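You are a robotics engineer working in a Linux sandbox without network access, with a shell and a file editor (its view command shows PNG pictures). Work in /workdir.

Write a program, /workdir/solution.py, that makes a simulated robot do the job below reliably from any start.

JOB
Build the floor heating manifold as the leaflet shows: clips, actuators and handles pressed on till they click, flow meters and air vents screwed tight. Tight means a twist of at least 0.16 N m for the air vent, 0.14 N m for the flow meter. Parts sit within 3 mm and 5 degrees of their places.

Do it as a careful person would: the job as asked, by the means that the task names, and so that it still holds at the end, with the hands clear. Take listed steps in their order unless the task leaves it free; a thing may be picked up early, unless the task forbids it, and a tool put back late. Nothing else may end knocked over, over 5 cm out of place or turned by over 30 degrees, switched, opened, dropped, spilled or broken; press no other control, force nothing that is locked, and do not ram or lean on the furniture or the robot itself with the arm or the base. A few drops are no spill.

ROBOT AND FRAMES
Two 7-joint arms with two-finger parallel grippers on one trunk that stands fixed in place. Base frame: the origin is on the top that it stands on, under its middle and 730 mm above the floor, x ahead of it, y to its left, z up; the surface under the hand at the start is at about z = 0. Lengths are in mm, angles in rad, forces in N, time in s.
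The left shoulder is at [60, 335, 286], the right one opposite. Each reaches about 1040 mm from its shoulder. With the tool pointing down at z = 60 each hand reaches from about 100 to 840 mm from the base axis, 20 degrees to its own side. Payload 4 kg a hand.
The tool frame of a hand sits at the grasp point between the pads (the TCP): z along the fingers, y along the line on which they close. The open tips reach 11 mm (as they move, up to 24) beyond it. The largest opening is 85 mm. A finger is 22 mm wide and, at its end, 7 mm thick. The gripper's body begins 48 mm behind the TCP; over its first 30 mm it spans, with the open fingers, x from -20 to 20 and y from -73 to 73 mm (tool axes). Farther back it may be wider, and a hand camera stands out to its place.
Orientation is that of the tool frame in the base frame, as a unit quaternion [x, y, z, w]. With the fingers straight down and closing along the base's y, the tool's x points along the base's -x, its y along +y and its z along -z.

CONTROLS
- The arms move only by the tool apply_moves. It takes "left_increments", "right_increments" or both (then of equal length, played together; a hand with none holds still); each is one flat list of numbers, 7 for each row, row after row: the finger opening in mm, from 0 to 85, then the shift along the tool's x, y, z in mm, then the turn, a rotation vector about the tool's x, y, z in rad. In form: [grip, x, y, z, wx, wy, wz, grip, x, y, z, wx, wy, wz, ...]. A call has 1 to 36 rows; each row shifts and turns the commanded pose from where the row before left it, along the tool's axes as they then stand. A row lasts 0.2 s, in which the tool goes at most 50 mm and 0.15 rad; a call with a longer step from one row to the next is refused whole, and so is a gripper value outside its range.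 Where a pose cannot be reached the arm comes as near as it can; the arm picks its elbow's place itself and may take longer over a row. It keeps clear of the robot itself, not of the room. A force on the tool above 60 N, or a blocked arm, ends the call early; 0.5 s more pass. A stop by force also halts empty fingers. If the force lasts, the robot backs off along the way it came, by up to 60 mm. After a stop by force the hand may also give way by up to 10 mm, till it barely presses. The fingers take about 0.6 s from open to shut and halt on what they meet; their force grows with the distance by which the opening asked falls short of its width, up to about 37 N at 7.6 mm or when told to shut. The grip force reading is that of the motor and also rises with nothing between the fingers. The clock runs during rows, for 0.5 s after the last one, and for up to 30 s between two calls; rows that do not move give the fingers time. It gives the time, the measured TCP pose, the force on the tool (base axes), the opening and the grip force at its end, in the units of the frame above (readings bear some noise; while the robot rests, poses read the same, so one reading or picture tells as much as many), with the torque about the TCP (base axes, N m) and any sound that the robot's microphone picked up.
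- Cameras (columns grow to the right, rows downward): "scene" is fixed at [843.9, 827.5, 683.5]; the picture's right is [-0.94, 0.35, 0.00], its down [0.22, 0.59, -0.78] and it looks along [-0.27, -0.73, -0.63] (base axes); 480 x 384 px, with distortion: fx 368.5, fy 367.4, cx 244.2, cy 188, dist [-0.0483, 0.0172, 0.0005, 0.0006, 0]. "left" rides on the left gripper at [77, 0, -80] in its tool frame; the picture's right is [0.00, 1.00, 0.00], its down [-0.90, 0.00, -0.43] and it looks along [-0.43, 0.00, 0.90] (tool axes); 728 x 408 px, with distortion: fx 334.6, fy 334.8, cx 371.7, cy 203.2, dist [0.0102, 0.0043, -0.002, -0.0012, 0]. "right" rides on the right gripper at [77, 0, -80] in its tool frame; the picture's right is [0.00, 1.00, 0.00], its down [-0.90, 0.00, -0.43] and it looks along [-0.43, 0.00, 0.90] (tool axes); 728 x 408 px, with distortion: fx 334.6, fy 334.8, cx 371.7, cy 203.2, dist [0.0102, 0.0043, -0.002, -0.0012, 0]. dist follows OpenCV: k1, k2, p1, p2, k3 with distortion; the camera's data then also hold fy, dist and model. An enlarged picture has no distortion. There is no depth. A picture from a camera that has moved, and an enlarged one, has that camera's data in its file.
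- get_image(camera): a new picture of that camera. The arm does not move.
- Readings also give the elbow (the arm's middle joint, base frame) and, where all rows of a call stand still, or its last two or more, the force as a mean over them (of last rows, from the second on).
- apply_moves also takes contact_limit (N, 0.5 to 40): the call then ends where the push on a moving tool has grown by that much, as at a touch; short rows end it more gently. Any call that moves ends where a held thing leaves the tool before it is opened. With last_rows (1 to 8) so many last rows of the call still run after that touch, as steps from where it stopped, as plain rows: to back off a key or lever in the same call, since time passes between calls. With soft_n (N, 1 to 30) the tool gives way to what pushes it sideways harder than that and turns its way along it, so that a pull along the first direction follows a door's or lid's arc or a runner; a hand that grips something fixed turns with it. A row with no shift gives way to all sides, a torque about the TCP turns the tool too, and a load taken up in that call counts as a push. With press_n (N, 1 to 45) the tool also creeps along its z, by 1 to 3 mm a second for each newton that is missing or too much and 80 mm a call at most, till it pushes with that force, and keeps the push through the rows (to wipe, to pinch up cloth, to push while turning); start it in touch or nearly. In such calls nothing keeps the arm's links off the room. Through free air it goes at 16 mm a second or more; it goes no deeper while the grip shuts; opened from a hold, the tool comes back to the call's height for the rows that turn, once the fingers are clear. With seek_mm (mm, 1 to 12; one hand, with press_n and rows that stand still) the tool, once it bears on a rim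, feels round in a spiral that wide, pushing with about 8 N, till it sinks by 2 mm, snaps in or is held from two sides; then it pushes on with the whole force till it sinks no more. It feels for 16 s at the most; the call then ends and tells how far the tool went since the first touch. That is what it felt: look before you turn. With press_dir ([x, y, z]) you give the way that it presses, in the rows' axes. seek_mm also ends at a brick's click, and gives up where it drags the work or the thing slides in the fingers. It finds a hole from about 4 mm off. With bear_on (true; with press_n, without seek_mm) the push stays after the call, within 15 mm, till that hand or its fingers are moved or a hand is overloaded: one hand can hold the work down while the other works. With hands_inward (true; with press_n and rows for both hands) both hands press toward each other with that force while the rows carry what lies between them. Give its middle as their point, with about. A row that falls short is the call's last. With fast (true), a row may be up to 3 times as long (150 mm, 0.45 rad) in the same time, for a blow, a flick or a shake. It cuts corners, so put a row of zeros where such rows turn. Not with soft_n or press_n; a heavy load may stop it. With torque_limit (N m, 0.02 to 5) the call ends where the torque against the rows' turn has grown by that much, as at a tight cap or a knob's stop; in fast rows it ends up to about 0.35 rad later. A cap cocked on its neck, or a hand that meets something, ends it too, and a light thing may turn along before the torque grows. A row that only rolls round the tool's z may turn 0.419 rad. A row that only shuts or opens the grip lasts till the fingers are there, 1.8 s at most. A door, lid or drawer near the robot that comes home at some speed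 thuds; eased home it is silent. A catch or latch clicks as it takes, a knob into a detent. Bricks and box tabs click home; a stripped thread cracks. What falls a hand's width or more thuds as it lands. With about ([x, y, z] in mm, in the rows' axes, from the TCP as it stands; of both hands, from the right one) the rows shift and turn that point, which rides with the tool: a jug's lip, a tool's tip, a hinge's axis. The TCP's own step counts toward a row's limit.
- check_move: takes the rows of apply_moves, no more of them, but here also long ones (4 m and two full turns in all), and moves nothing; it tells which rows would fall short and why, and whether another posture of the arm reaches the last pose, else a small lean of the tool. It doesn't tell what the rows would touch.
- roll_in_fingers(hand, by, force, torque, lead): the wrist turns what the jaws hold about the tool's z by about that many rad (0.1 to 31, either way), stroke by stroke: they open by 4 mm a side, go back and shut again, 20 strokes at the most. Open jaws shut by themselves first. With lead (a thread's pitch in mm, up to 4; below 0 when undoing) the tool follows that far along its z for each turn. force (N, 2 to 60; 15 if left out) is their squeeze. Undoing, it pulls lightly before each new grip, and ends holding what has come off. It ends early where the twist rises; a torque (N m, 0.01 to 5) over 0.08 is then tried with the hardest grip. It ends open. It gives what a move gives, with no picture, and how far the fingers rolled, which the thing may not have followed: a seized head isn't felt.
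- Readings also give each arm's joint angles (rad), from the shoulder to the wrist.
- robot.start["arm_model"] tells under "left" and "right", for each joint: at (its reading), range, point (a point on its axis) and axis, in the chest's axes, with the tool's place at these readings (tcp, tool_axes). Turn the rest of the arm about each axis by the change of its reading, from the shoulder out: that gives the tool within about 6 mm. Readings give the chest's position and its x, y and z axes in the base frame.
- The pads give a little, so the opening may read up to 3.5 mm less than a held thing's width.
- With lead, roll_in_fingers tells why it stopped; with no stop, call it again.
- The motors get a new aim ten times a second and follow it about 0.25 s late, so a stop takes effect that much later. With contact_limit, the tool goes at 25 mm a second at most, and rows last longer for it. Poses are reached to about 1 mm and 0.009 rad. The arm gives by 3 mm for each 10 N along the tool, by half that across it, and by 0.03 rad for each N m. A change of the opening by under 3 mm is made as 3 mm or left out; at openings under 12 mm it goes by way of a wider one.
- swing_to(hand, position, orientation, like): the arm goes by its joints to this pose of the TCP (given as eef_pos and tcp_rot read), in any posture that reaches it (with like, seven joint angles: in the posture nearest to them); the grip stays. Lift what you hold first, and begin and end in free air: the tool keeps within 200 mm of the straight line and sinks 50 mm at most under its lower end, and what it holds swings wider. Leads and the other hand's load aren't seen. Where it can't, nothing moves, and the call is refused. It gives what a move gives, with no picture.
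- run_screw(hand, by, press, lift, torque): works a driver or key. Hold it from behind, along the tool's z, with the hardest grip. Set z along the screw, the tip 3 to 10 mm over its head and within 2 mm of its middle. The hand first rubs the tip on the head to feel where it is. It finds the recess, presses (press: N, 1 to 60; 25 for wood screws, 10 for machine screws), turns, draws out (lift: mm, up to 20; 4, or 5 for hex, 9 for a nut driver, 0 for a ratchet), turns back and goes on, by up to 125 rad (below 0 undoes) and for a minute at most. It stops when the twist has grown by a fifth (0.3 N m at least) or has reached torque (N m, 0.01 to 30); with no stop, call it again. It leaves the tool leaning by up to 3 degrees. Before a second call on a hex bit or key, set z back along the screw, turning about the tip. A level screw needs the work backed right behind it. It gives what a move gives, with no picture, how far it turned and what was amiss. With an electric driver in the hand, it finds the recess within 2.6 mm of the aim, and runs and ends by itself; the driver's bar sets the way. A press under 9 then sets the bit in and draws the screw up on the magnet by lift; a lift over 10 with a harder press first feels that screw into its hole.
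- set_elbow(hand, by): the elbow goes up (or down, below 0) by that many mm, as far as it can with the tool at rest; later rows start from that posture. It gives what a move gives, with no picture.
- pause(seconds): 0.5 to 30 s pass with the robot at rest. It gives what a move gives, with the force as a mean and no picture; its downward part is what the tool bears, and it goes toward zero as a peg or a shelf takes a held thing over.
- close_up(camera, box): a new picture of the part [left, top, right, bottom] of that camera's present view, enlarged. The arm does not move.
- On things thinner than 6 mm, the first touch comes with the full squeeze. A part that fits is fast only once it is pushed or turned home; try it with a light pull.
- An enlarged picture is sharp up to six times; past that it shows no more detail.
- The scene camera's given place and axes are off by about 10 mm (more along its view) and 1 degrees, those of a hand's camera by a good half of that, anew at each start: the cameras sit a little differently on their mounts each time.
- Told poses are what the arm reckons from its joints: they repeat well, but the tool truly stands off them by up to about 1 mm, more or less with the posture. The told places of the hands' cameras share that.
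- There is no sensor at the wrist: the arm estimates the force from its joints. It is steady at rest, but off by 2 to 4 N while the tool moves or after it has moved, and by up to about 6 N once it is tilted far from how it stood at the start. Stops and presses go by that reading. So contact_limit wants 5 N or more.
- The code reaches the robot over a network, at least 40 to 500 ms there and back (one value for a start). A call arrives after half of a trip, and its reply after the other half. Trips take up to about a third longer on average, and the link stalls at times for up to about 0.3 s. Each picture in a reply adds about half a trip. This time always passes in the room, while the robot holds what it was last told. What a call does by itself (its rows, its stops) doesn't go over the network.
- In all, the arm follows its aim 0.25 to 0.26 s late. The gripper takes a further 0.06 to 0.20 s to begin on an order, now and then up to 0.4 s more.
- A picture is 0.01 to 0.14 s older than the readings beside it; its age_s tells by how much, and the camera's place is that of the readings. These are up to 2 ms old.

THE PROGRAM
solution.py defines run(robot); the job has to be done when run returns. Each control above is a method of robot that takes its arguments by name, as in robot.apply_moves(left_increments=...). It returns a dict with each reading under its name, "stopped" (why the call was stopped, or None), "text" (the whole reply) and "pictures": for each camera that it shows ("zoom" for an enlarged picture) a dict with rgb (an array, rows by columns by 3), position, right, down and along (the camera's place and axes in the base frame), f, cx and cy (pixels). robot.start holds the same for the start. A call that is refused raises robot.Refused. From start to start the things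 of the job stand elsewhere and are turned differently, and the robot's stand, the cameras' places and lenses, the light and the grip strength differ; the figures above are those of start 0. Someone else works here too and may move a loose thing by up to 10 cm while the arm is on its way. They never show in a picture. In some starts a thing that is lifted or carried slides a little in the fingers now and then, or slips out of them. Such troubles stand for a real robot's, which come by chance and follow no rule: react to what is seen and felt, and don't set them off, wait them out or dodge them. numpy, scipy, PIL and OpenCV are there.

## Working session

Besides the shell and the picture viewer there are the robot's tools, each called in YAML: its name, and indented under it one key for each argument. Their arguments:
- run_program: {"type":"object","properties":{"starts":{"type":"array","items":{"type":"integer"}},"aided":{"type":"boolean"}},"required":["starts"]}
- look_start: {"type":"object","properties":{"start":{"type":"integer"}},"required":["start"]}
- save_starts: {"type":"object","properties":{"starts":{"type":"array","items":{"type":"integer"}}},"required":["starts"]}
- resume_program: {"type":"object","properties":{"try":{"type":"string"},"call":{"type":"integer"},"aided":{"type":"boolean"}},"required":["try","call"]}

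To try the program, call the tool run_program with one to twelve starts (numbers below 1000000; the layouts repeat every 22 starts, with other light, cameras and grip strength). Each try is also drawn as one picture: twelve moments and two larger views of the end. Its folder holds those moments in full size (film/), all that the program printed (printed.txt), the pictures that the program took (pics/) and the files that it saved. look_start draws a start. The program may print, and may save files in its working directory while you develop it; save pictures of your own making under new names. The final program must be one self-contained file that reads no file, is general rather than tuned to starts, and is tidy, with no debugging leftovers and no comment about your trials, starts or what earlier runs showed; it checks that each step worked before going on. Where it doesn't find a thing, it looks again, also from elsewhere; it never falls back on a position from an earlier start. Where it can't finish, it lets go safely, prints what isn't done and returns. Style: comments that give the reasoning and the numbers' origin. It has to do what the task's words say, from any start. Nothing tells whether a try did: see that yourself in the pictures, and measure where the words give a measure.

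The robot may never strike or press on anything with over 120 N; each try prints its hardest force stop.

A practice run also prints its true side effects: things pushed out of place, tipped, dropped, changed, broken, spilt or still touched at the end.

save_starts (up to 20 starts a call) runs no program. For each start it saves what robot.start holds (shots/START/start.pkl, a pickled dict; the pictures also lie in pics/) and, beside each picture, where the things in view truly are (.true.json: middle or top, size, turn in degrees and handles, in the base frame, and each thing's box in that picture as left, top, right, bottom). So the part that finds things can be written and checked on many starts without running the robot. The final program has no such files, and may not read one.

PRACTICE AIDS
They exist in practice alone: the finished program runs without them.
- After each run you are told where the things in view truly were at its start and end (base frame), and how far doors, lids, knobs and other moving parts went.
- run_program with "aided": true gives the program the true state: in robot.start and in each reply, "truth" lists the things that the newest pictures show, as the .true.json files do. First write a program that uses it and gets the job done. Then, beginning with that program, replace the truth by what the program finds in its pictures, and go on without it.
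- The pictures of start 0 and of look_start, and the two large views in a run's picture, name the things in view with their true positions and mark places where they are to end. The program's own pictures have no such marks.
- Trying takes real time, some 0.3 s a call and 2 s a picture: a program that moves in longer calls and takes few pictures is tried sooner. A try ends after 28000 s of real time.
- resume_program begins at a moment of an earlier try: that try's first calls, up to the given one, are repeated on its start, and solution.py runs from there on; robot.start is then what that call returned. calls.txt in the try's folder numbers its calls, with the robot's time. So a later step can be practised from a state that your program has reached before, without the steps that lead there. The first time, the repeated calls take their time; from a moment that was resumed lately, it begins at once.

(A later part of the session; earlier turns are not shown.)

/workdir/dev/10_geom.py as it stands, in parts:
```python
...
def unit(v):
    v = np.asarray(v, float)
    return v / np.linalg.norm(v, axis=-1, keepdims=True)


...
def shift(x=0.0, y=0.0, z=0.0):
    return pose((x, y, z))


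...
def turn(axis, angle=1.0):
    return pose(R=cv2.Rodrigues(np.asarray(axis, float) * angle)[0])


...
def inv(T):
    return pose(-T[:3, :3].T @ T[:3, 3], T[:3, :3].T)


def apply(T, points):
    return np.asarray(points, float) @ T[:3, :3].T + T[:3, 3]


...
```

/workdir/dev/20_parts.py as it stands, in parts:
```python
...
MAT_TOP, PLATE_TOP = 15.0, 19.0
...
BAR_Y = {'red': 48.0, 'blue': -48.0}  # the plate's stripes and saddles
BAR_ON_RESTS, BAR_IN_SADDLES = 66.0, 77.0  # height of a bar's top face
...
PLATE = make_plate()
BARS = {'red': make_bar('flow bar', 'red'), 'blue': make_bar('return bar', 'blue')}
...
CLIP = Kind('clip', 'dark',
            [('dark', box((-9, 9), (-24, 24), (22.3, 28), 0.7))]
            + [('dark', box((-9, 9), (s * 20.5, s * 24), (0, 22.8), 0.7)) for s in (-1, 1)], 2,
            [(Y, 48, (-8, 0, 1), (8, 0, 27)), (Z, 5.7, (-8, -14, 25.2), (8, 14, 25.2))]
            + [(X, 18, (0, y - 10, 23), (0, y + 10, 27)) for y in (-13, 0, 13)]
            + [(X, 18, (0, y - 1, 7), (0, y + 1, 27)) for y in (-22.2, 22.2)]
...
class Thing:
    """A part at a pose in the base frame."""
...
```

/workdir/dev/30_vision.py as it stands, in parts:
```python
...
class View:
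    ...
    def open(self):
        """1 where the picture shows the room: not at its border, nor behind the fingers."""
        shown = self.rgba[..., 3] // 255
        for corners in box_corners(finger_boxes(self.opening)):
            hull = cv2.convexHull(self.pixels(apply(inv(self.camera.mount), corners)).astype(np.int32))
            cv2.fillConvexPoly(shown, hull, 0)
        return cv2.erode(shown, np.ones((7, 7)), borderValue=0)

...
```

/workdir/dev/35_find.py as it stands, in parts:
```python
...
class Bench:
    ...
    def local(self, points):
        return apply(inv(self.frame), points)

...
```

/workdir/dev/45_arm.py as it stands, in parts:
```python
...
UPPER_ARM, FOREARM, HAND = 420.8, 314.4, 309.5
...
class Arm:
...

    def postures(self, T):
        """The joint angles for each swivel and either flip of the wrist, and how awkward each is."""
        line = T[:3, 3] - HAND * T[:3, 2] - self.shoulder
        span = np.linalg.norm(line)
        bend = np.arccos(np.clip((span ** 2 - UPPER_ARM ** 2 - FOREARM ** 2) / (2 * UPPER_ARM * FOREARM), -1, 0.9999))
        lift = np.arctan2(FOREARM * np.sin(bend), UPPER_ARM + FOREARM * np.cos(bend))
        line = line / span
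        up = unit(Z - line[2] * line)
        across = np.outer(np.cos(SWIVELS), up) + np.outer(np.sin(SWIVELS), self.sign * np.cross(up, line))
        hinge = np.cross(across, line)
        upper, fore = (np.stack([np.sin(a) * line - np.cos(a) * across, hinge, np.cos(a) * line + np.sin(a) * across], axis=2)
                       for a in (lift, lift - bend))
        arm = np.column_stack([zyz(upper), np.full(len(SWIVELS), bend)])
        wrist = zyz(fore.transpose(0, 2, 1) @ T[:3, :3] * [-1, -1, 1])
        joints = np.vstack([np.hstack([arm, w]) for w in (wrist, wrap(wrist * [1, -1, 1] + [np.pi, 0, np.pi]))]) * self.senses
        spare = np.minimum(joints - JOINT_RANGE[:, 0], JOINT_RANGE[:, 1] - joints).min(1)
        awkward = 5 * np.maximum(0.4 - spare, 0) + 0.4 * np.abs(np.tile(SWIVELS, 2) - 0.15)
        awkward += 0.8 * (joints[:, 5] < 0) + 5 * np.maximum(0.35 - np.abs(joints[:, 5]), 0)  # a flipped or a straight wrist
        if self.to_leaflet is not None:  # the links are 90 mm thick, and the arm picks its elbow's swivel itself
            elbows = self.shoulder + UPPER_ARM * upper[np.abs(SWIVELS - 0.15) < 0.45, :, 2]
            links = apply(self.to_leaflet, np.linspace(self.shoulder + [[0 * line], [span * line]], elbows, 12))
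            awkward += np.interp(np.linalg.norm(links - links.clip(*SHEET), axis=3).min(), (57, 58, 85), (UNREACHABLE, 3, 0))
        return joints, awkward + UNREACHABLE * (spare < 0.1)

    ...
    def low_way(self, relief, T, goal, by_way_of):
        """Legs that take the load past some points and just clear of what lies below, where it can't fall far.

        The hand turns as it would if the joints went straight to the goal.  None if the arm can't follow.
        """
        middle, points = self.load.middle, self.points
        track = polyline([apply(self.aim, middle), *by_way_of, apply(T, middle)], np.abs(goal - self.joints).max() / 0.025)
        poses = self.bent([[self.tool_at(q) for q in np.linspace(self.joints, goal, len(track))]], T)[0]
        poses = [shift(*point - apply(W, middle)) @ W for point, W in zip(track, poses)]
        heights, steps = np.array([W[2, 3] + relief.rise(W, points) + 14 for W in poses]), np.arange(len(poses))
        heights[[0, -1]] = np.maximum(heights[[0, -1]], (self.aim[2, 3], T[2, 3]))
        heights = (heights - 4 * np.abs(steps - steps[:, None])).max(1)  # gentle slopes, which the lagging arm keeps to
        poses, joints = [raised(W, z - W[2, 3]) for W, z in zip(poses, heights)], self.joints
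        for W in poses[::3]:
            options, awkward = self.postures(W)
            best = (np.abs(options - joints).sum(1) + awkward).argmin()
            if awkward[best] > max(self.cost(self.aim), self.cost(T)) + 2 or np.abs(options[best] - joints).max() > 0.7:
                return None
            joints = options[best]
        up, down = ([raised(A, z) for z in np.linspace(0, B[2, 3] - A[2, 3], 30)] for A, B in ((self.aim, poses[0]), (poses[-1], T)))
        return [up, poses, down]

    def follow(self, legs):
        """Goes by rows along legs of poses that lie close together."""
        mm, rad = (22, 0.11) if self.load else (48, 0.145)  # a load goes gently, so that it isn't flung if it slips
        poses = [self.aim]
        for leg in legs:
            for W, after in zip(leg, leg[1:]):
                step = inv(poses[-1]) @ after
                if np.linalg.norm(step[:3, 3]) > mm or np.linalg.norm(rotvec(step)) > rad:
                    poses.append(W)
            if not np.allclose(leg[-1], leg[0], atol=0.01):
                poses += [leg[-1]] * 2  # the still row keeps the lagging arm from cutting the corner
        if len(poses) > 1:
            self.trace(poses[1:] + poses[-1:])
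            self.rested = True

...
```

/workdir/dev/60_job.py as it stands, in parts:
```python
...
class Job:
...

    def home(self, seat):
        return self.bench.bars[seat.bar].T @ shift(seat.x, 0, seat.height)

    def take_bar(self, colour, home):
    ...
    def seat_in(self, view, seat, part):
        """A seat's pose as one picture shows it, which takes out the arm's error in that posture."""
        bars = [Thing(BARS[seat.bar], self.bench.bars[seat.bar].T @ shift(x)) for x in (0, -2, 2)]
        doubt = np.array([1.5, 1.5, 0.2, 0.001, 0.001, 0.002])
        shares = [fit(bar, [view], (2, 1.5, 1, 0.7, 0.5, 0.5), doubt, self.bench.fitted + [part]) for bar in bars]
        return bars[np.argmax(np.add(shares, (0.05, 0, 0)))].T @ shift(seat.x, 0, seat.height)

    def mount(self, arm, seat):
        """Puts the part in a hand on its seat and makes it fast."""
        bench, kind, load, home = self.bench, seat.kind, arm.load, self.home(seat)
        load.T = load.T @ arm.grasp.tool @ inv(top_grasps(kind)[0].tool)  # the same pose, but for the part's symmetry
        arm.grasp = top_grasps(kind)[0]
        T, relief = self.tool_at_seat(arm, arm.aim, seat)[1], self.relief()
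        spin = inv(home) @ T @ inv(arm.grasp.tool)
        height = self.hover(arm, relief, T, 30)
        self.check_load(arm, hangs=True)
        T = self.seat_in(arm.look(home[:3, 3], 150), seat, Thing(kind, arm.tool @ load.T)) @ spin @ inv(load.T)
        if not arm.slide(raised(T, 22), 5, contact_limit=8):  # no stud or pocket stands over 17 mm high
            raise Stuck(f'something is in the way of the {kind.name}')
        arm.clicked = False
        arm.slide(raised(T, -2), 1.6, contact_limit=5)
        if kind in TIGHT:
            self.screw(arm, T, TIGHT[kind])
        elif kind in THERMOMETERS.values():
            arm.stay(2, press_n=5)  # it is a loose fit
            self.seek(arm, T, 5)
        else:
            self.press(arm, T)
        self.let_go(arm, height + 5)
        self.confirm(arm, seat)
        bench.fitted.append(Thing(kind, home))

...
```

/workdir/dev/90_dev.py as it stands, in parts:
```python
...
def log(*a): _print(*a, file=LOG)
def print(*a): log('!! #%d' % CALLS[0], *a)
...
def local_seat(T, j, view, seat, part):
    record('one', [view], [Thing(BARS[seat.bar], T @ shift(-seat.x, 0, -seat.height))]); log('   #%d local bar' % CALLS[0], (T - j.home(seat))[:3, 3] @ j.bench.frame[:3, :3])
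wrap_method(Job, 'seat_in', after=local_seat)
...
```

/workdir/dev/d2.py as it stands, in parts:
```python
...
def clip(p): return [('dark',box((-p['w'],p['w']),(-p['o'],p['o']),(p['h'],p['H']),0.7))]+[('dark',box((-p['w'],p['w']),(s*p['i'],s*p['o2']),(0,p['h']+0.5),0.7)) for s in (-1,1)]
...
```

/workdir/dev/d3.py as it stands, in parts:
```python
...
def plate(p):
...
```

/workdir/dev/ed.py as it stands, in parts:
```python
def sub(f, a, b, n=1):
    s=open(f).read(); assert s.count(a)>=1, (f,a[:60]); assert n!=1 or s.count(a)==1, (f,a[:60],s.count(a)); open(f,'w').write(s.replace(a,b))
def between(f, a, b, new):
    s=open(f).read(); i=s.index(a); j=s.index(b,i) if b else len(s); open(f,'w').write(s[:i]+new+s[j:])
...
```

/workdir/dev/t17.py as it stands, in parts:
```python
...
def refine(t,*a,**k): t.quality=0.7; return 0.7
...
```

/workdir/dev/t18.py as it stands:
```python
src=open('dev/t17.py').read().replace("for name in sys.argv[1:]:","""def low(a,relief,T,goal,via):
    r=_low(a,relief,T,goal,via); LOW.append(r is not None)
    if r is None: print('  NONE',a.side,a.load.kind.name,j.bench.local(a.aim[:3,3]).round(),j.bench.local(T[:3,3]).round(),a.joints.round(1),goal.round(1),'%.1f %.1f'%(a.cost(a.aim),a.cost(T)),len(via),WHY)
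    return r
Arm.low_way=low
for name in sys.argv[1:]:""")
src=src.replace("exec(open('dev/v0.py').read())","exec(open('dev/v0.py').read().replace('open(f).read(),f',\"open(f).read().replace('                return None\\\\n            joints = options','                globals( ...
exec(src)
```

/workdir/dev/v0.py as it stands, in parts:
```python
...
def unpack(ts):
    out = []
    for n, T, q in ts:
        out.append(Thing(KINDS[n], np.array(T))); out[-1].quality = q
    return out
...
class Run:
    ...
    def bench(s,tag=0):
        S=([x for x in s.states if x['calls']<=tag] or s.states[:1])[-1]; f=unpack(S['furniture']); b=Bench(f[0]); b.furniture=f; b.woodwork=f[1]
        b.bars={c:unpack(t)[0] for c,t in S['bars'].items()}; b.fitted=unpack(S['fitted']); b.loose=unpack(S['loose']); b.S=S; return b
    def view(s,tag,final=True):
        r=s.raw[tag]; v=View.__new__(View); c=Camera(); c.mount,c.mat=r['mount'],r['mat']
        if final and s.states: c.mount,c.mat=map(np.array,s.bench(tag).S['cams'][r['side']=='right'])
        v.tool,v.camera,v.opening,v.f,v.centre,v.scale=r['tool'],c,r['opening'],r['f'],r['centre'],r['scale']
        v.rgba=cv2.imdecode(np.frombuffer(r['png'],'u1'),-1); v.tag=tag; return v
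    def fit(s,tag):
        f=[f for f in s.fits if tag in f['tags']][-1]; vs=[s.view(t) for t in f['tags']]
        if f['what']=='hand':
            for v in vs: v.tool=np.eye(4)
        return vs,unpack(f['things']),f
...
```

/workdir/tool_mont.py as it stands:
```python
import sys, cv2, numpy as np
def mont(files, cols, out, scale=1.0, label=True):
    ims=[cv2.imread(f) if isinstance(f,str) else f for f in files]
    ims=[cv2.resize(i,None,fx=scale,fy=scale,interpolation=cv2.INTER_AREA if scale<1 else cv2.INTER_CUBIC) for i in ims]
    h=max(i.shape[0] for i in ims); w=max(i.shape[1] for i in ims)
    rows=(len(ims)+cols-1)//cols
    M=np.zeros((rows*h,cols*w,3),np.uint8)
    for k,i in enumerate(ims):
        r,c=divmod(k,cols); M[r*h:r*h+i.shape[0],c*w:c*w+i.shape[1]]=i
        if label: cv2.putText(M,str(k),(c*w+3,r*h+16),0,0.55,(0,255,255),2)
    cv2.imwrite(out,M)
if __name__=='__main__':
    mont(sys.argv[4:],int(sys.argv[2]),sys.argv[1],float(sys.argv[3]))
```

```bash
cd /workdir && (OMP_NUM_THREADS=1 python3 dev/t18.py 024_start10 024_start11 > v/a.txt 2>&1 & OMP_NUM_THREADS=1 python3 dev/t18.py 024_start15 024_start16 > v/b.txt 2>&1; wait); cat v/a.txt v/b.txt | cut -c1-330
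```

```text
  NONE right clip [-297. -187.   59.] [-239. -145.   72.] [ 0.   1.2 -0.3  0.7  0.5  1.6  0.4] [-0.4  1.3 -0.3  1.  -0.6  1.6  2.3] 0.1 0.0 0 (array([-0.1,  1.4, -0.3,  0.3,  0.1,  2. ,  1.1]), np.float64(101.7), array([-0.1,  1.3, -0.3,  0.4,  0.1,  1.9,  1.1]))
  NONE left flow meter [ 389. -128.   59.] [341. -86.  93.] [-0.3  1.3 -0.8  0.8  0.7  1.8 -0.3] [-0.6  1.2 -0.3  1.2 -0.6  1.6  2.4] 0.3 0.0 0 (array([-0.3,  1.4, -0.5,  0.6,  0.1,  1.9,  0.9]), np.float64(101.7), array([-0.3,  1.4, -0.5,  0.6,  0.1,  1.9,  0.8]))
  NONE left red thermometer [ 315. -189.   98.] [-143.   48.  155.] [-0.1  0.9 -0.3  1.3  0.3  1.1 -1.9] [ 1.   0.9  0.   1.  -0.   1.3 -2.5] 0.0 0.1 1 (array([ 0.8,  1.4, -0.3,  0.1,  0.3,  1.7, -2.4]), np.float64(103.6), array([ 0.7,  1.3, -0.3,  0.3,  0.3,  1.6, -2.4]))
  NONE left blue thermometer [ 244. -188.   98.] [-143.  -48.  155.] [ 0.   0.9 -0.3  1.2  0.3  1.1  1.3] [ 0.8  1.  -0.3  0.6  0.3  1.5  0.6] 0.0 0.0 1 (array([ 0.8,  1.4, -0.3,  0. ,  0.3,  1.7,  0.8]), np.float64(104.4), array([ 0.7,  1.3, -0.3,  0.3,  0.3,  1.6,  0.8]))
024_start10 rows 4145 loaded 1670 z pct [ 53.  73. 107. 142. 169.] over manifold 576 off mat 37 low ok 30 34 swings 0 awk 1.3 79s
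  NONE right clip [-180. -160.   58.] [110.  48. 120.] [ 0.2  0.9 -0.3  1.2  0.3  1.   1. ] [ 0.8  0.9 -0.3  1.1  0.3  1.2  0.4] 0.0 0.0 1 (array([ 0.7,  1.3, -0.3,  0.3,  0.3,  1.5,  0.8]), np.float64(2.5), array([ 0.7,  1.2, -0.3,  0.5,  0.3,  1.5,  0.8]))
  NONE left actuator [-280.   60.   72.] [ 75. -48. 153.] [ 0.9  1.  -0.3  1.   0.3  1.2 -2.6] [ 0.1  0.6 -0.4  1.6  0.3  1.  -2.2] 0.0 0.0 2 (array([ 0.8,  1.3, -0.3,  0.3,  0.2,  1.5, -2.4]), np.float64(2.6), array([ 0.8,  1.3, -0.3,  0.4,  0.3,  1.5, -2.4]))
  NONE left red handle [-251. -179.   54.] [-288.   14.   67.] [ 0.3  1.2 -0.3  1.  -0.8  0.7  1.8] [ 1.2  1.2 -0.3  0.7  0.9  1.5  1.1] 0.0 0.0 0 (array([ 0.6,  1.5, -0.3,  0. , -0.2,  1.6,  1.5]), np.float64(104.3), array([ 0.5,  1.4, -0.3,  0.3, -0.3,  1.5,  1.5]))
024_start11 rows 4586 loaded 1794 z pct [ 52.  71. 107. 143. 212.] over manifold 602 off mat 58 low ok 33 36 swings 0 awk 1.5 80s
  NONE right flow meter [354.  99.  63.] [-221. -160.   93.] [ 1.1  1.  -0.3  1.3  1.   0.7  1.8] [-0.5  1.2 -0.3  1.3 -0.8  1.3  2.4] 0.0 0.0 2 (array([ 0.8,  1.3, -0.3,  0.2,  0.3,  1.7,  2.2]), np.float64(3.9), array([ 0.9,  1.2, -0.3,  0.4,  0.3,  1.5,  2.1]))
  NONE right flow meter [314.  21.  58.] [-220. -160.   87.] [ 1.1  1.  -0.3  1.3  1.3  0.9  1.3] [-0.5  1.1 -0.3  1.3 -0.7  1.2  2.3] 0.0 0.0 2 (array([ 0.9,  1.3, -0.3,  0.2,  0.6,  1.6,  1.9]), np.float64(18.1), array([ 0.9,  1.3, -0.3,  0.4,  0.6,  1.5,  1.9]))
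  NONE left actuator [-240.  140.   57.] [ 75. -48. 153.] [ 1.2  1.1  0.   0.9 -0.   1.2 -2.5] [ 0.4  0.7 -0.4  1.4  0.3  1.1 -2.4] 0.8 0.0 2 (array([ 1. ,  1.3, -0. ,  0.2, -0. ,  1.7, -2.4]), np.float64(4.0), array([ 1. ,  1.2,  0. ,  0.3, -0. ,  1.6, -2.4]))
  NONE left red thermometer [ 316. -188.   98.] [-143.   48.  155.] [ 0.1  0.8  0.   1.3 -0.   1.  -1.6] [ 1.   0.9  0.   1.  -0.   1.3 -2.5] 0.0 0.1 1 (array([ 0.8,  1.3, -0. ,  0.2, -0. ,  1.7, -2.3]), np.float64(3.3), array([ 0.7,  1.2,  0. ,  0.3, -0. ,  1.6, -2.3]))
  NONE left blue thermometer [ 245. -188.   98.] [-143.  -48.  155.] [ 0.2  0.9 -0.   1.2  0.   1.1  1.3] [ 0.8  1.  -0.3  0.6  0.3  1.5  0.6] 0.0 0.0 1 (array([0.8, 1.3, 0. , 0.2, 0. , 1.6, 0.8]), np.float64(2.8), array([ 0.7,  1.2, -0. ,  0.4,  0. ,  1.6,  0.8]))
024_start15 rows 4699 loaded 1894 z pct [ 50.  74. 114. 168. 234.] over manifold 612 off mat 92 low ok 33 38 swings 0 awk 1.5 85s
  NONE right flow meter [255.  -3.  59.] [-220. -160.   83.] [ 1.1  1.  -0.3  1.2  1.   0.9  1.5] [-0.5  1.1 -0.3  1.5 -0.9  1.2  2.5] 0.0 0.0 1 (array([ 1. ,  1.3, -0.3,  0.4,  0.6,  1.4,  2. ]), np.float64(2.7), array([ 1. ,  1.2, -0.3,  0.6,  0.6,  1.2,  1.9]))
  NONE right flow meter [255.  -3.  59.] [-220. -160.   83.] [ 1.1  1.  -0.3  1.2  1.   0.9  1.5] [-0.5  1.1 -0.3  1.5 -0.9  1.2  2.5] 0.0 0.0 1 (array([ 1. ,  1.3, -0.3,  0.4,  0.6,  1.4,  2. ]), np.float64(2.7), array([ 1. ,  1.2, -0.3,  0.6,  0.6,  1.2,  1.9]))
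024_start16 rows 4406 loaded 1700 z pct [ 52.  76. 109. 141. 228.] over manifold 575 off mat 42 low ok 32 34 swings 0 awk 0.8 76s
```

```bash
cd /workdir && cat > /tmp/ed1.py <<'EOF'
exec(open('dev/ed.py').read())
sub(A, """        poses = [shift(*point - apply(W, middle)) @ W for point, W in zip(track, poses)]
""", """        span = max(690, *(np.linalg.norm(self.reach(W)) for W in (self.aim, T)))  # the elbow stays bent by 0.7 rad
        poses = [self.drawn_in(shift(*point - apply(W, middle)) @ W, point, span) for point, W in zip(track, poses)]
""")
sub(A, """    def follow(self, legs):""", """    def drawn_in(self, T, pivot, span):
        \"\"\"A pose tipped about a point till the wrist is about within a span of the shoulder.\"\"\"
        line = self.reach(T)
        lever = np.cross(unit(line), self.shoulder + line - pivot)
        angle = np.clip((np.linalg.norm(line) - span) / np.linalg.norm(lever), 0, 0.5)
        return shift(*pivot) @ turn(unit(lever), angle) @ shift(*-pivot) @ T

    def follow(self, legs):""")
sub(A, """    def postures(self, T):
        \"\"\"The joint angles for each swivel and either flip of the wrist, and how awkward each is.\"\"\"
        line = T[:3, 3] - HAND * T[:3, 2] - self.shoulder
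""", """    def reach(self, T):
        \"\"\"The line from the shoulder to the wrist.\"\"\"
        return T[:3, 3] - HAND * T[:3, 2] - self.shoulder

    def postures(self, T):
        \"\"\"The joint angles for each swivel and either flip of the wrist, and how awkward each is.\"\"\"
        line = self.reach(T)
""")
EOF
python3 /tmp/ed1.py && cat dev/ed.py && (OMP_NUM_THREADS=1 python3 dev/t18.py 024_start10 024_start11 > v/a.txt 2>&1 & OMP_NUM_THREADS=1 python3 dev/t18.py 024_start15 024_start16 > v/b.txt 2>&1; wait); cat v/a.txt v/b.txt | cut -c1-330
```

```text
def sub(f, a, b, n=1):
    s=open(f).read(); assert s.count(a)>=1, (f,a[:60]); assert n!=1 or s.count(a)==1, (f,a[:60],s.count(a)); open(f,'w').write(s.replace(a,b))
def between(f, a, b, new):
    s=open(f).read(); i=s.index(a); j=s.index(b,i) if b else len(s); open(f,'w').write(s[:i]+new+s[j:])
PA,V,F,RO,A,P,J,D=('dev/%s.py'%n for n in '20_parts 30_vision 35_find 40_room 45_arm 50_plan 60_job 90_dev'.split())
024_start10 rows 4111 loaded 1635 z pct [ 51.  70. 104. 131. 150.] over manifold 565 off mat 34 low ok 34 34 swings 0 awk 1.3 80s
024_start11 rows 4514 loaded 1761 z pct [ 52.  68. 101. 131. 180.] over manifold 575 off mat 58 low ok 36 36 swings 0 awk 1.5 88s
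024_start15 rows 4608 loaded 1804 z pct [ 49.  67.  98. 128. 150.] over manifold 567 off mat 80 low ok 38 38 swings 0 awk 1.5 87s
024_start16 rows 4353 loaded 1646 z pct [ 51.  70. 104. 129. 150.] over manifold 561 off mat 42 low ok 34 34 swings 0 awk 0.8 86s
```

```bash
cd /workdir && grep -A14 "mount clip" runs/024_start14/log.txt | cut -c1-170 | sed -n 1,90p
```

```text
== #116 mount clip at -110 mm on the flow bar (cpu 63, pics 37, 592 s, sim 284)
   #118 hand clip q0.74 [-0.1  0.   0.5] [ 0.   0.7 -0.1]
   #118 hand clip q0.74 [-0.1  0.  -3.4] [ 0.   0.6 -0. ]
   #118 hand clip q0.22 [-0.   0.1 -0.7] [-0.1 -0.1 -0. ]
   #118 hand clip q0.31 [-0.  -0.2 -1. ] [ 0.3  0.  -0.1]
   #119 local bar [-0.3  0.1  0. ]
   #121 centre [0.4 0.1] [ 0.1 -0. ] Tz 83.7
   #122 apply r {'contact_limit': 5} [-110.    48.3   85.1] F [-0.1 -1.9  1.5] Mz -0.02 w 48.3 STOP
   #123 apply r {'press_n': 25} [-110.6   48.    83.9] F [-5.4 -8.4 25.8] Mz 0.06 w 48.3 heard: snap
   #124 apply r {'press_n': 2} [-110.6   48.    83.9] F [ 0.3 -3.5  1.2] Mz 0.08 w 48.3 
   #128 local bar [ 0.1 -0.1  0.1]
   #128 see clip q0.82 [-0.4 -0.4 -0. ] [0.3 0.4 0.3]
== #128 fetch clip at 110 mm on the flow bar (cpu 65, pics 40, 636 s, sim 302)
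  #135 update [-386.   -97.5] clip[-385.9  -97.4   24. ] t89 q0.64; clip[-463.6 -101.6   16.8] t89 q0.66; actuator[-360.    -0.8   40. ] t0 q0.62
  take r clip[-385.9  -97.4   24. ] t89 q0.64 w48/64 c1.7 lean -29 z 48.4
--
== #155 mount clip at 110 mm on the flow bar (cpu 72, pics 46, 735 s, sim 370)
   #157 hand clip q0.73 [-0.2  0.   0.4] [-0.1  0.7  0.2]
   #157 hand clip q0.72 [-0.2  0.  -3.6] [-0.1  0.7  0.2]
   #157 hand clip q0.17 [-0.   0.1 -1.6] [ 0.  -0.  -0.1]
   #157 hand clip q0.36 [-0.   0.  -1.5] [-0.1 -0.1  0. ]
   #158 local bar [ 0.2 -0.2  0.1]
   #161 centre [0.4 0.4] [ 0.8 -0.5] Tz 83.9
   #162 apply r {'contact_limit': 5} [110.2  47.5  85.3] F [-0.4 -1.5  2.6] Mz -0.15 w 48.3 STOP
   #163 apply r {'press_n': 25} [110.6  47.   84.9] F [-4.7 -9.4 24. ] Mz -0.15 w 48.3 
   #164 apply r {'press_n': 36} [109.9  47.5  84.2] F [ -8.5 -14.8  34.4] Mz -0.16 w 48.3 heard: snap
   #165 apply r {'press_n': 2} [110.   47.5  84.2] F [ 0.  -3.1  0.2] Mz -0.19 w 48.3 
   #169 local bar [-0.2 -0.3  0.1]
   #169 see clip q0.87 [-0.3 -0.  -0.5] [ 1.2  0.7 -0.9]
== #169 fetch clip at -110 mm on the return bar (cpu 73, pics 49, 782 s, sim 392)
  #176 update [-463.6 -101.6] clip[-463.1 -101.5   16.8] t90 q0.72; clip[-464.7 -190.2   17.9] t90 q0.74
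--
== #196 mount clip at -110 mm on the return bar (cpu 78, pics 55, 873 s, sim 452)
   #198 hand clip q0.75 [-0.1  0.   0.5] [-0.1  0.6  0.1]
   #198 hand clip q0.75 [-0.1 -0.  -3.4] [-0.1  0.6  0.1]
   #198 hand clip q0.17 [0.  0.1 0.5] [-0.2 -0.   0.1]
   #198 hand clip q0.38 [-0.   0.  -0.9] [-0.   0.1  0. ]
   #199 local bar [0.7 0.5 0. ]
   #202 centre [0.  0.6] [-0.1 -0.8] Tz 83.6
   #203 apply r {'contact_limit': 5} [-107.9  -48.2   85.1] F [ 0.1 -0.2  2.1] Mz 0.02 w 48.3 STOP
   #204 apply r {'press_n': 25} [-107.2  -48.6   84.8] F [-6.9 -3.9 24.6] Mz -0.02 w 48.3 
   #205 apply r {'press_n': 36} [-106.7  -48.6   83.2] F [-9.1 -6.6 37. ] Mz -0.07 w 48.3 
   #206 apply r {'press_n': 45} [-106.5  -48.7   81.9] F [-11.1  -6.3  43.5] Mz 0.04 w 48.3 
   #208 apply r {'press_n': 2} [-108.6  -48.7   74. ] F [0.6 0.6 1.5] Mz -0.15 w 48.3 
!! #208 clip at -110 mm on the return bar: the clip does not click
  put [-199.8 -160.1   43.9] lean 0 tilt 0
   #211 hand clip q0.08 [ 0.1 -0.   0.4] [ 0.  1. -0.]
--
== #228 mount clip at -110 mm on the return bar (cpu 83, pics 62, 1003 s, sim 515)
   #230 hand clip q0.75 [-0.1 -0.   0.5] [-0.1  0.6  0.1]
   #230 hand clip q0.75 [-0.1 -0.  -3.5] [-0.1  0.6  0.1]
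   #230 hand clip q0.19 [ 0.   0.  -1.3] [-0.1 -0.   0. ]
   #230 hand clip q0.38 [ 0.  0. -1.] [-0.1  0.   0. ]
   #231 local bar [0.6 0.1 0.1]
   #234 centre [-0.2  0.4] [ 0.1 -0.7] Tz 83.6
   #235 apply r {'contact_limit': 5} [-109.5  -48.4   84.8] F [ 0.4 -0.5  1.6] Mz -0.08 w 48.3 STOP
   #236 apply r {'press_n': 25} [-109.2  -48.7   84.4] F [-6.2 -6.9 24.6] Mz -0.11 w 48.3 
   #237 apply r {'press_n': 36} [-109.9  -48.5   83.3] F [-9.8 -9.4 35.7] Mz -0.08 w 48.3 heard: snap
   #238 apply r {'press_n': 2} [-109.9  -48.5   83.4] F [-0.6 -1.6  1.9] Mz -0.07 w 48.3 
   #242 local bar [ 0.9 -0.3  0.1]
   #242 see clip q0.81 [-0.7  0.2 -0.1] [ 1.5  0.1 -0.2]
== #242 fetch clip at 110 mm on the return bar (cpu 84, pics 65, 1053 s, sim 535)
  #249 update [-464.7 -190.2] clip[-465.2 -189.8   17.3] t90 q0.72
--
== #287 mount clip at 110 mm on the return bar (cpu 92, pics 76, 1189 s, sim 630)
   #289 hand clip q0.48 [-0.   0.   0.1] [-0.2  0.2  0.2]
   #289 hand clip q0.48 [-0.   0.  -3.9] [-0.2  0.2  0.2]
   #289 hand clip q-0.02 [0. 0. 0.] [ 0. -0. -0.]
   #289 hand clip q0.28 [ 0.  -0.1  0.6] [ 0.  -0.   0.1]
   #290 local bar [ 0.6 -0.1 -0.1]
   #293 centre [0.2 1.2] [ 0.3 -0.2] Tz 84.3
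   #294 apply r {'contact_limit': 5} [111.3 -48.9  85.6] F [-0.1 -1.   4.6] Mz -0.06 w 48.3 
   #295 apply r {'press_n': 25} [111.6 -49.2  85.1] F [-6.7 -9.4 24.7] Mz -0.06 w 48.3 
   #296 apply r {'press_n': 36} [111.  -49.   84.4] F [-11.1 -13.5  35.6] Mz -0.06 w 48.3 heard: snap
   #297 apply r {'press_n': 2} [111.  -49.   84.4] F [-0.3 -0.9  1.8] Mz -0.03 w 48.3 
   #301 local bar [ 0.9 -0.4  0.1]
   #301 see clip q0.49 [ 0.1  0.1 -0.8] [0.1 0.4 0.4]
== #301 fetch flow meter at 75 mm on the flow bar (cpu 93, pics 79, 1244 s, sim 654)
  #308 update [246.8   9.8] flow meter[247.2   9.5  26.3] t96 q0.77; flow meter[231.4 -54.   26.3] t96 q0.79; flow meter[293.6  62.   26.3] t96 q0.78
```

```bash
cd /workdir && cat > dev/t19.py <<'EOF'
exec(open('dev/v0.py').read())
import re
for name in sys.argv[1:]:
    r=Run(name); L=open(r.d+'/log.txt').read()
    for m in re.finditer(r'== #(\d+) mount clip at (-?\d+) mm on the (\w+) bar.*?(?=\n== )',L,re.S):
        tags=[int(t) for t in re.findall(r'#(\d+) local bar',m.group(0))]
        b=r.bench(tags[0]); colour='red' if m.group(3)=='flow' else 'blue'; x=float(m.group(2))
        out=[]
        for tag in tags:
            v=r.view(tag); f=[f for f in r.fits if tag in f['tags'] and f['things'][0][0].endswith('bar')][0]; bar=unpack(f['things'])[0]
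            home=b.frame@shift(x,BAR_Y[colour],BAR_IN_SADDLES-22.3)
            load=Thing(CLIP,v.tool@np.array(b.S['loads'][r.raw[tag]['side']=='right'][0][0][1])) if tag==tags[0] else Thing(CLIP,home)
            p=Thing(PLATE,b.plate.T); s=fit(p,[v],(2,1.5,1,0.7,0.5,0.5),np.array([1.5,1.5,0.2,0.001,0.001,0.002]),b.fitted+[load]+list(b.bars.values()))
            pp=b.local(apply(p.T,(x,BAR_Y[colour],0)))[:2]-(x,BAR_Y[colour]); pb=b.local(apply(bar.T,(x,0,0)))[:2]-(x,BAR_Y[colour])
            out+=['plate',pp.round(1),'%.2f'%s,'bar',pb.round(1)]
            if tag!=tags[0]:
                c=Thing(CLIP,home); q=refine(c,[v],b.fixed,doubt=np.array([3,3,0.3,0.01,0.01,0.1])); out+=['clip',(b.local(c.middle)[:2]-(x,BAR_Y[colour])).round(1),'%.2f'%q]
        print(name[-2:],colour[0],int(x),*out,flush=True)
EOF
OMP_NUM_THREADS=1 python3 dev/t19.py 024_start1{0,1,2,3,4,5,6,7,8,9}
```

```text
10 r -110 plate [0. 0.] 0.72 bar [0.8 0.2] plate [ 0.  -0.2] 0.74 bar [0.6 0. ] clip [ 0.5 -0.3] 0.85
10 r 110 plate [-0.6  0.3] 0.90 bar [-0.   0.4] plate [-0.4  0.3] 0.90 bar [0.  0.4] clip [0.4 0.1] 0.83
10 b -110 plate [0.3 0.2] 0.93 bar [ 0.7 -0.5] plate [ 0.6 -0. ] 0.90 bar [ 0.8 -0.6] clip [ 0.2 -0.1] 0.84
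10 b 110 plate [0.3 0.2] 0.68 bar [-0.  -0.1] plate [0.1 0.2] 0.69 bar [ 1. -0.] clip [0. 0.] 0.83
11 r -110 plate [0.  0.4] 0.85 bar [-0.4  0.4] plate [0.1 0.2] 0.84 bar [-0.5  0.3] clip [-0.4  0.4] 0.83
11 r 110 plate [-0.4  0.3] 0.77 bar [-1.   0.4] plate [-0.2 -0. ] 0.78 bar [-0.8  0.1] clip [-0.6 -0.1] 0.86
11 b -110 plate [ 0.5 -0.3] 0.90 bar [ 1.3 -0.8] plate [ 0.2 -0.5] 0.87 bar [ 1.  -1.2] clip [-0.3 -0.8] 0.83
11 b 110 plate [-0.7 -0. ] 0.67 bar [ 0.1 -0.8] plate [-0.4  0.2] 0.73 bar [ 0.4 -0.7] clip [-0.5 -0.1] 0.86
12 r -110 plate [0.4 0. ] 0.90 bar [ 0.7 -0.2] plate [ 0.7 -0.3] 0.87 bar [ 0.9 -0.6] clip [-0.5 -0.4] 0.81
12 r 110 plate [-0.2 -0.1] 0.77 bar [0.5 0.6] plate [-0.1 -0.4] 0.80 bar [0.9 0.3] clip [-0.5 -0.4] 0.85
12 b -110 plate [0.3 0.1] 0.91 bar [ 0.9 -0.5] plate [ 0.4 -0.1] 0.90 bar [ 1.2 -0.7] clip [ 0.1 -0.4] 0.80
12 b 110 plate [ 0.1 -0. ] 0.88 bar [ 0.8 -0.4] plate [ 0.1 -0.1] 0.92 bar [ 0.7 -0.4] clip [ 0.8 -0.7] 0.49
13 r -110 plate [0.3 0.3] 0.86 bar [0.7 1. ] plate [0.2 0.2] 0.81 bar [0.6 0.9] clip [-0.5  0.1] 0.85
13 r 110 plate [-0.5 -0.4] 0.83 bar [ 0.3 -0.1] plate [-0.4 -0.2] 0.84 bar [0.3 0. ] clip [ 0.3 -0.3] 0.49
13 b -110 plate [0.1 0.3] 0.91 bar [1.  0.2] plate [0.1 0.4] 0.92 bar [0.9 0.2] clip [-0.4  0.1] 0.85
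13 b 110 plate [-0.   0.3] 0.73 bar [ 0.9 -0.6] plate [-0.4  0.4] 0.77 bar [ 0.6 -0.6] clip [-0.4 -0. ] 0.86
14 r -110 plate [-0.2  0.1] 0.87 bar [-0.1  0.8] plate [ 0.3 -0.2] 0.85 bar [0.3 0.6] clip [-0.4 -0.1] 0.82
14 r 110 plate [-0.4 -0.6] 0.79 bar [ 0.4 -0.6] plate [-0.1 -0.7] 0.75 bar [-0.  -0.7] clip [-0.5 -0.8] 0.86
14 b -110 plate [-0.2  0.5] 0.92 bar [ 0.8 -0.1]
14 b -110 plate [-0.3  0.1] 0.91 bar [ 0.7 -0.5] plate [ 0.1 -0.3] 0.90 bar [ 1.  -0.9] clip [-0.3 -0.6] 0.81
14 b 110 plate [-0.  -0.4] 0.83 bar [ 0.7 -1.2] plate [ 0.2 -0.8] 0.87 bar [ 0.9 -1.5] clip [ 0.9 -1.4] 0.49
15 r -110 plate [-0.2  0.1] 0.90 bar [-0.6 -0.3] plate [-0.1  0.1] 0.92 bar [-0.5 -0.4] clip [-0.7  0. ] 0.74
15 r 110 plate [-0.9 -0.2] 0.89 bar [-0.6  0.2] plate [-0.8 -0.2] 0.89 bar [-0.5  0.1] clip [ 0.3 -0.3] 0.68
15 b -110 plate [-0.4  0.8] 0.91 bar [-0.5  0.3] plate [-0.4  0.4] 0.93 bar [-0.4 -0.1] clip [-0.7 -0. ] 0.78
15 b 110 plate [-0.8  0.3] 0.70 bar [-0.2  0. ] plate [-0.6  0.2] 0.74 bar [-0.3 -0.2] clip [-0.5 -0.5] 0.84
16 r -110 plate [0.3 0.1] 0.88 bar [-0.3  0.8] plate [ 0.6 -0.2] 0.84 bar [-0.1  0.5] clip [-0.4 -0.3] 0.81
16 r 110 plate [-1.3 -0.5] 0.85 bar [-1.4 -0.3] plate [-1.2 -0.7] 0.88 bar [-1.3 -0.5] clip [-0.3 -1. ] 0.55
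16 b -110 plate [0.  0.2] 0.92 bar [ 0.7 -0.2] plate [0.2 0.2] 0.93 bar [ 0.9 -0.2] clip [-0.4 -0.2] 0.80Traceback (most recent call last):
  File "/workdir/dev/t19.py", line 7, in <module>
    b=r.bench(tags[0]); colour='red' if m.group(3)=='flow' else 'blue'; x=float(m.group(2))
              ~~~~^^^
IndexError: list index out of range
```

```bash
cd /workdir && cat > /tmp/ed2.py <<'EOF'
exec(open('dev/ed.py').read())
sub(J, """    \"\"\"Where a part goes: on which bar, how far along it, and how high its underside is over the bar's top.\"\"\"""",
"""    \"\"\"Where a part goes: at which bar, how far along it, and how high its underside is over the bar's top.\"\"\"""")
sub(J, """    def home(self, seat):
        return self.bench.bars[seat.bar].T @ shift(seat.x, 0, seat.height)
""", """    def carrier(self, seat):
        \"\"\"What a part goes on, and where on that.  A clip goes by its saddle, as a bar may lie a mm or two along.\"\"\"
        if seat.kind is CLIP:
            return self.bench.plate, shift(seat.x, BAR_Y[seat.bar], BAR_IN_SADDLES + seat.height - PLATE_TOP)
        return self.bench.bars[seat.bar], shift(seat.x, 0, seat.height)

    def home(self, seat):
        carrier, place = self.carrier(seat)
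        return carrier.T @ place
""")
between(J, "        bars = [Thing(BARS[seat.bar], self.bench.bars[seat.bar].T @ shift(x))", "\n    def mount(", """        carrier, place = self.carrier(seat)
        others = [t for t in (*self.bench.bars.values(), *self.bench.fitted, part) if t is not carrier]
        trials = [Thing(carrier.kind, carrier.T @ shift(x)) for x in (0, -2, 2)]
        shares = [fit(trial, [view], (2, 1.5, 1, 0.7, 0.5, 0.5), np.array([1.5, 1.5, 0.2, 0.001, 0.001, 0.002]), others) for trial in trials]
        return trials[np.argmax(np.add(shares, (0.05, 0, 0)))].T @ place
""")
sub(D, "[Thing(BARS[seat.bar], T @ shift(-seat.x, 0, -seat.height))]", "[Thing(j.carrier(seat)[0].kind, T @ inv(j.carrier(seat)[1]))]")
EOF
python3 /tmp/ed2.py; head -5 runs/024_start16/calls.txt; for r in runs/019_start* runs/024_start*; do grep -B7 "^!!.*slipped" $r/log.txt | grep "^!!\|left the\|heard\|  take\|  put" | cut -c1-200 | sed "s/^/${r#runs/} /"; done | head -120
```

```text
1 0.9 s apply_moves
2 1.9 s apply_moves
3 5.0 s apply_moves
4 7.1 s apply_moves
5 7.4 s get_image
019_start0   take l flow bar[ -28.5 -128.2   51.9] t0 q0.56 w30/48 c0.0 lean 0 z 61.9
019_start0    #52 apply l {} [ -28.2 -127.8  107.5] F [-0.7  1.8 -1.1] Mz -0.08 w 0.0 stopped in row 4 (left hand): the held thing left the tool; the commanded pose is now the measured one
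019_start0 !! #53 flow bar: the flow bar slipped out of the fingers
019_start6   take l air vent[375.5 -53.6  30. ] t89 q0.75 w30/46 c1.0 lean -34 z 43.3
019_start6    #499 apply l {} [368.9 -46.9  87.6] F [ 0.4 -2.3 -2. ] Mz -0.02 w 0.0 stopped in row 4 (left hand): the held thing left the tool; the commanded pose is now the measured one
019_start6   put [266.7  11.5  49.3] lean 54 tilt 0
019_start6 !! #500 air vent at 145 mm on the flow bar: the air vent slipped out of the fingers
019_start8   take l flow meter[ 353.7 -118.9   26.3] t96 q0.77 w25/41 c4.3 lean -39 z 44.9
019_start8    #295 apply l {} [ 354.8 -119.8   90.2] F [ 0.9  1.3 -1.5] Mz -0.01 w 0.0 stopped in row 4 (left hand): the held thing left the tool; the commanded pose is now the measured one
019_start8   put [337.8  44.8  40.8] lean 56 tilt 0
019_start8 !! #297 flow meter at 75 mm on the flow bar: the flow meter slipped out of the fingers
019_start9   take r air vent[257.8  41.4  30. ] t90 q0.75 w30/46 c1.0 lean -40 z 44.7
019_start9    #530 apply r {} [260.1  54.3  91.1] F [-2.5  0.   0.2] Mz -0.13 w 0.0 stopped in row 4 (right hand): the held thing left the tool; the commanded pose is now the measured one
019_start9   put [-212.8 -167.4   52.4] lean 50 tilt 0
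019_start9 !! #531 air vent at 145 mm on the return bar: the air vent slipped out of the fingers
019_start9   take r actuator[-370.3  -30.8   40. ] t0 q0.76 w38/54 c0.3 lean 0 z 57.0
019_start9    #599 apply r {} [-369.7  -31.8  102.1] F [ 0.3  0.2 -1.1] Mz -0.18 w 0.0 stopped in row 4 (right hand): the held thing left the tool; the commanded pose is now the measured one
019_start9 !! #600 actuator at 75 mm on the return bar: the actuator slipped out of the fingers
024_start16   take r clip[-300.5 -100.1   29. ] t0 q0.55 w48/64 c0.3 lean 0 z 43.0
024_start16    #238 apply r {} [-113.6 -128.4  164. ] F [ 1.1  1.2 -1.9] Mz 0.07 w 0.0 heard: thud | stopped in row 12 (right hand): the held thing left the tool; the commanded pose is now the measured one
024_start16 !! #238 clip at 110 mm on the return bar: the clip slipped out of the fingers
024_start16   take r flow meter[-200.1 -159.2   43. ] t0 q0.55 w16/34 c0.3 lean 0 z 62.0
024_start16    #391 apply r {} [-199.  -158.5  109.6] F [ 1.   2.2 -2.4] Mz -0.12 w 0.0 hardest press of base, trunk or arm so far: 34 N | stopped in row 4 (right hand): the held thing left the tool; the commande
024_start16 !! #391 flow meter at 25 mm on the flow bar: the flow meter slipped out of the fingers
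024_start16   take r actuator[-540.3  -40.    25. ] t0 q0.55 w38/54 c0.3 lean 0 z 42.0
024_start16    #644 apply r {} [ -16.3 -140.4  160.4] F [ 0.6  1.9 -0.6] Mz -0.11 w 0.0 heard: thud | hardest press of base, trunk or arm so far: 34 N | stopped in row 23 (right hand): the held thing left the too
024_start16 !! #644 actuator at 25 mm on the return bar: the actuator slipped out of the fingers
024_start16   take r actuator[-380.3  -79.7   40. ] t0 q0.55 w38/54 c0.3 lean 0 z 57.0
024_start16    #747 apply r {} [-380.   -80.7  103.5] F [ 0.8  1.3 -1.4] Mz -0.07 w 0.0 hardest press of base, trunk or arm so far: 34 N | stopped in row 4 (right hand): the held thing left the tool; the commande
024_start16 !! #747 actuator at -75 mm on the return bar: the actuator slipped out of the fingers
024_start17   take r clip[-466.2  -82.1   16.7] t90 q0.69 w48/64 c3.2 lean -36 z 38.3
024_start17   put [-422.6  -86.    42.3] lean 60 tilt 0
024_start17    #259 apply r {} [-428.3  -80.7  111.8] F [ 2.8 -1.9  2. ] Mz 0.21 w 24.5 stopped in row 18 (right hand): the held thing left the tool; the commanded pose is now the measured one
024_start17 !! #259 clip at 110 mm on the return bar: the clip has shifted in the fingers
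024_start17 !! #260 clip at 110 mm on the return bar: the clip slipped out of the fingers
024_start18   take r clip[-310.7  -75.    24. ] t89 q0.58 w48/64 c1.3 lean -29 z 42.9
024_start18   put [-398.9  -99.9   39.9] lean 59 tilt 0
024_start18    #195 apply r {} [-325.8  -74.   107. ] F [-0.6  2.7 -2.6] Mz 0.23 w 6.0 stopped in row 10 (right hand): the held thing left the tool; the commanded pose is now the measured one
024_start18 !! #195 clip at 110 mm on the flow bar: the clip has shifted in the fingers
024_start18 !! #196 clip at 110 mm on the flow bar: the clip slipped out of the fingers
024_start18   take l air vent[295.3 -51.1  30. ] t90 q0.70 w30/46 c1.2 lean -29 z 46.7
024_start18   put [254.4 -48.4  49.6] lean 60 tilt 0
024_start18    #545 apply l {} [254.7 -48.5  75.2] F [-0.2  0.7  1.6] Mz 0.02 w 0.0 stopped in row 25 (left hand): the held thing left the tool; the commanded pose is now the measured one
024_start18 !! #545 air vent at 145 mm on the return bar: the air vent slipped out of the fingers
024_start18   take r actuator[-300.2   -0.2   40. ] t0 q0.55 w38/54 c0.3 lean 0 z 57.0
024_start18    #698 apply r {} [-301.6 -124.9  169.2] F [ 0.1  2.6 -3. ] Mz -0.08 w 21.6 heard: thud | stopped in row 8 (right hand): the held thing left the tool; the commanded pose is now the measured one
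024_start18 !! #698 actuator at -25 mm on the return bar: the actuator has shifted in the fingers
024_start18 !! #699 actuator at -25 mm on the return bar: the actuator slipped out of the fingers
024_start18   take r actuator[-486.1   -6.1   19. ] t89 q0.77 w38/54 c1.2 lean -39 z 35.2
024_start18    #719 apply r {} [-484.7  -11.7   78.2] F [ 0.1  0.3 -3.8] Mz -0.06 w 0.0 stopped in row 4 (right hand): the held thing left the tool; the commanded pose is now the measured one
024_start18 !! #719 actuator at -25 mm on the return bar: the actuator slipped out of the fingers
024_start18   take r actuator[-300.   -20.1   40. ] t0 q0.55 w38/54 c0.3 lean 0 z 57.0
024_start18    #746 apply r {} [-299.4  -20.3  103. ] F [ 1.   1.5 -2.6] Mz -0.09 w 0.0 stopped in row 4 (right hand): the held thing left the tool; the commanded pose is now the measured one
024_start18 !! #746 actuator at -25 mm on the return bar: the actuator slipped out of the fingers
024_start18   take r actuator[-300.   -19.7   40. ] t0 q0.80 w38/54 c0.3 lean 0 z 57.0
024_start18    #761 apply r {} [-299.9  -19.7  103.3] F [ 2.   1.1 -2.5] Mz -0.04 w 14.8 stopped in row 4 (right hand): the held thing left the tool; the commanded pose is now the measured one
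024_start18 !! #761 actuator at -25 mm on the return bar: the actuator has shifted in the fingers
024_start18 !! #762 actuator at -25 mm on the return bar: the actuator slipped out of the fingers
024_start19   take r flow meter[259.5 -83.6  26.3] t96 q0.81 w16/32 c2.9 lean -39 z 43.7
024_start19   put [-217.2 -149.9   62.2] lean 56 tilt 0
024_start19    #263 apply r {} [-216.9 -153.2  219.8] F [0.6 0.6 1. ] Mz 0.39 w 0.0 heard: thud | stopped in row 36 (right hand): the held thing left the tool; the commanded pose is now the measured one
024_start19 !! #263 flow meter at 75 mm on the flow bar: the flow meter slipped out of the fingers
024_start19   take l air vent[343.5  45.1  30. ] t89 q0.72 w30/46 c1.0 lean -40 z 44.7
024_start19    #500 apply l {} [331.2  45.7  83.5] F [0.6 2.  3. ] Mz -0.21 w 0.0 stopped in row 4 (left hand): the held thing left the tool; the commanded pose is now the measured one
024_start19 !! #500 air vent at 145 mm on the flow bar: the air vent slipped out of the fingers
024_start19   take l air vent[340.2  24.1  30. ] t90 q0.76 w30/46 c1.1 lean -35 z 44.9
024_start19   put [294.9   0.   50.5] lean 55 tilt 0
024_start19    #572 apply l {} [326.1 111.2  96.5] F [-0.5  2.4 -0.9] Mz 0.13 w 0.0 stopped in row 9 (left hand): the held thing left the tool; the commanded pose is now the measured one
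024_start19 !! #572 air vent at 145 mm on the return bar: the air vent slipped out of the fingers
```

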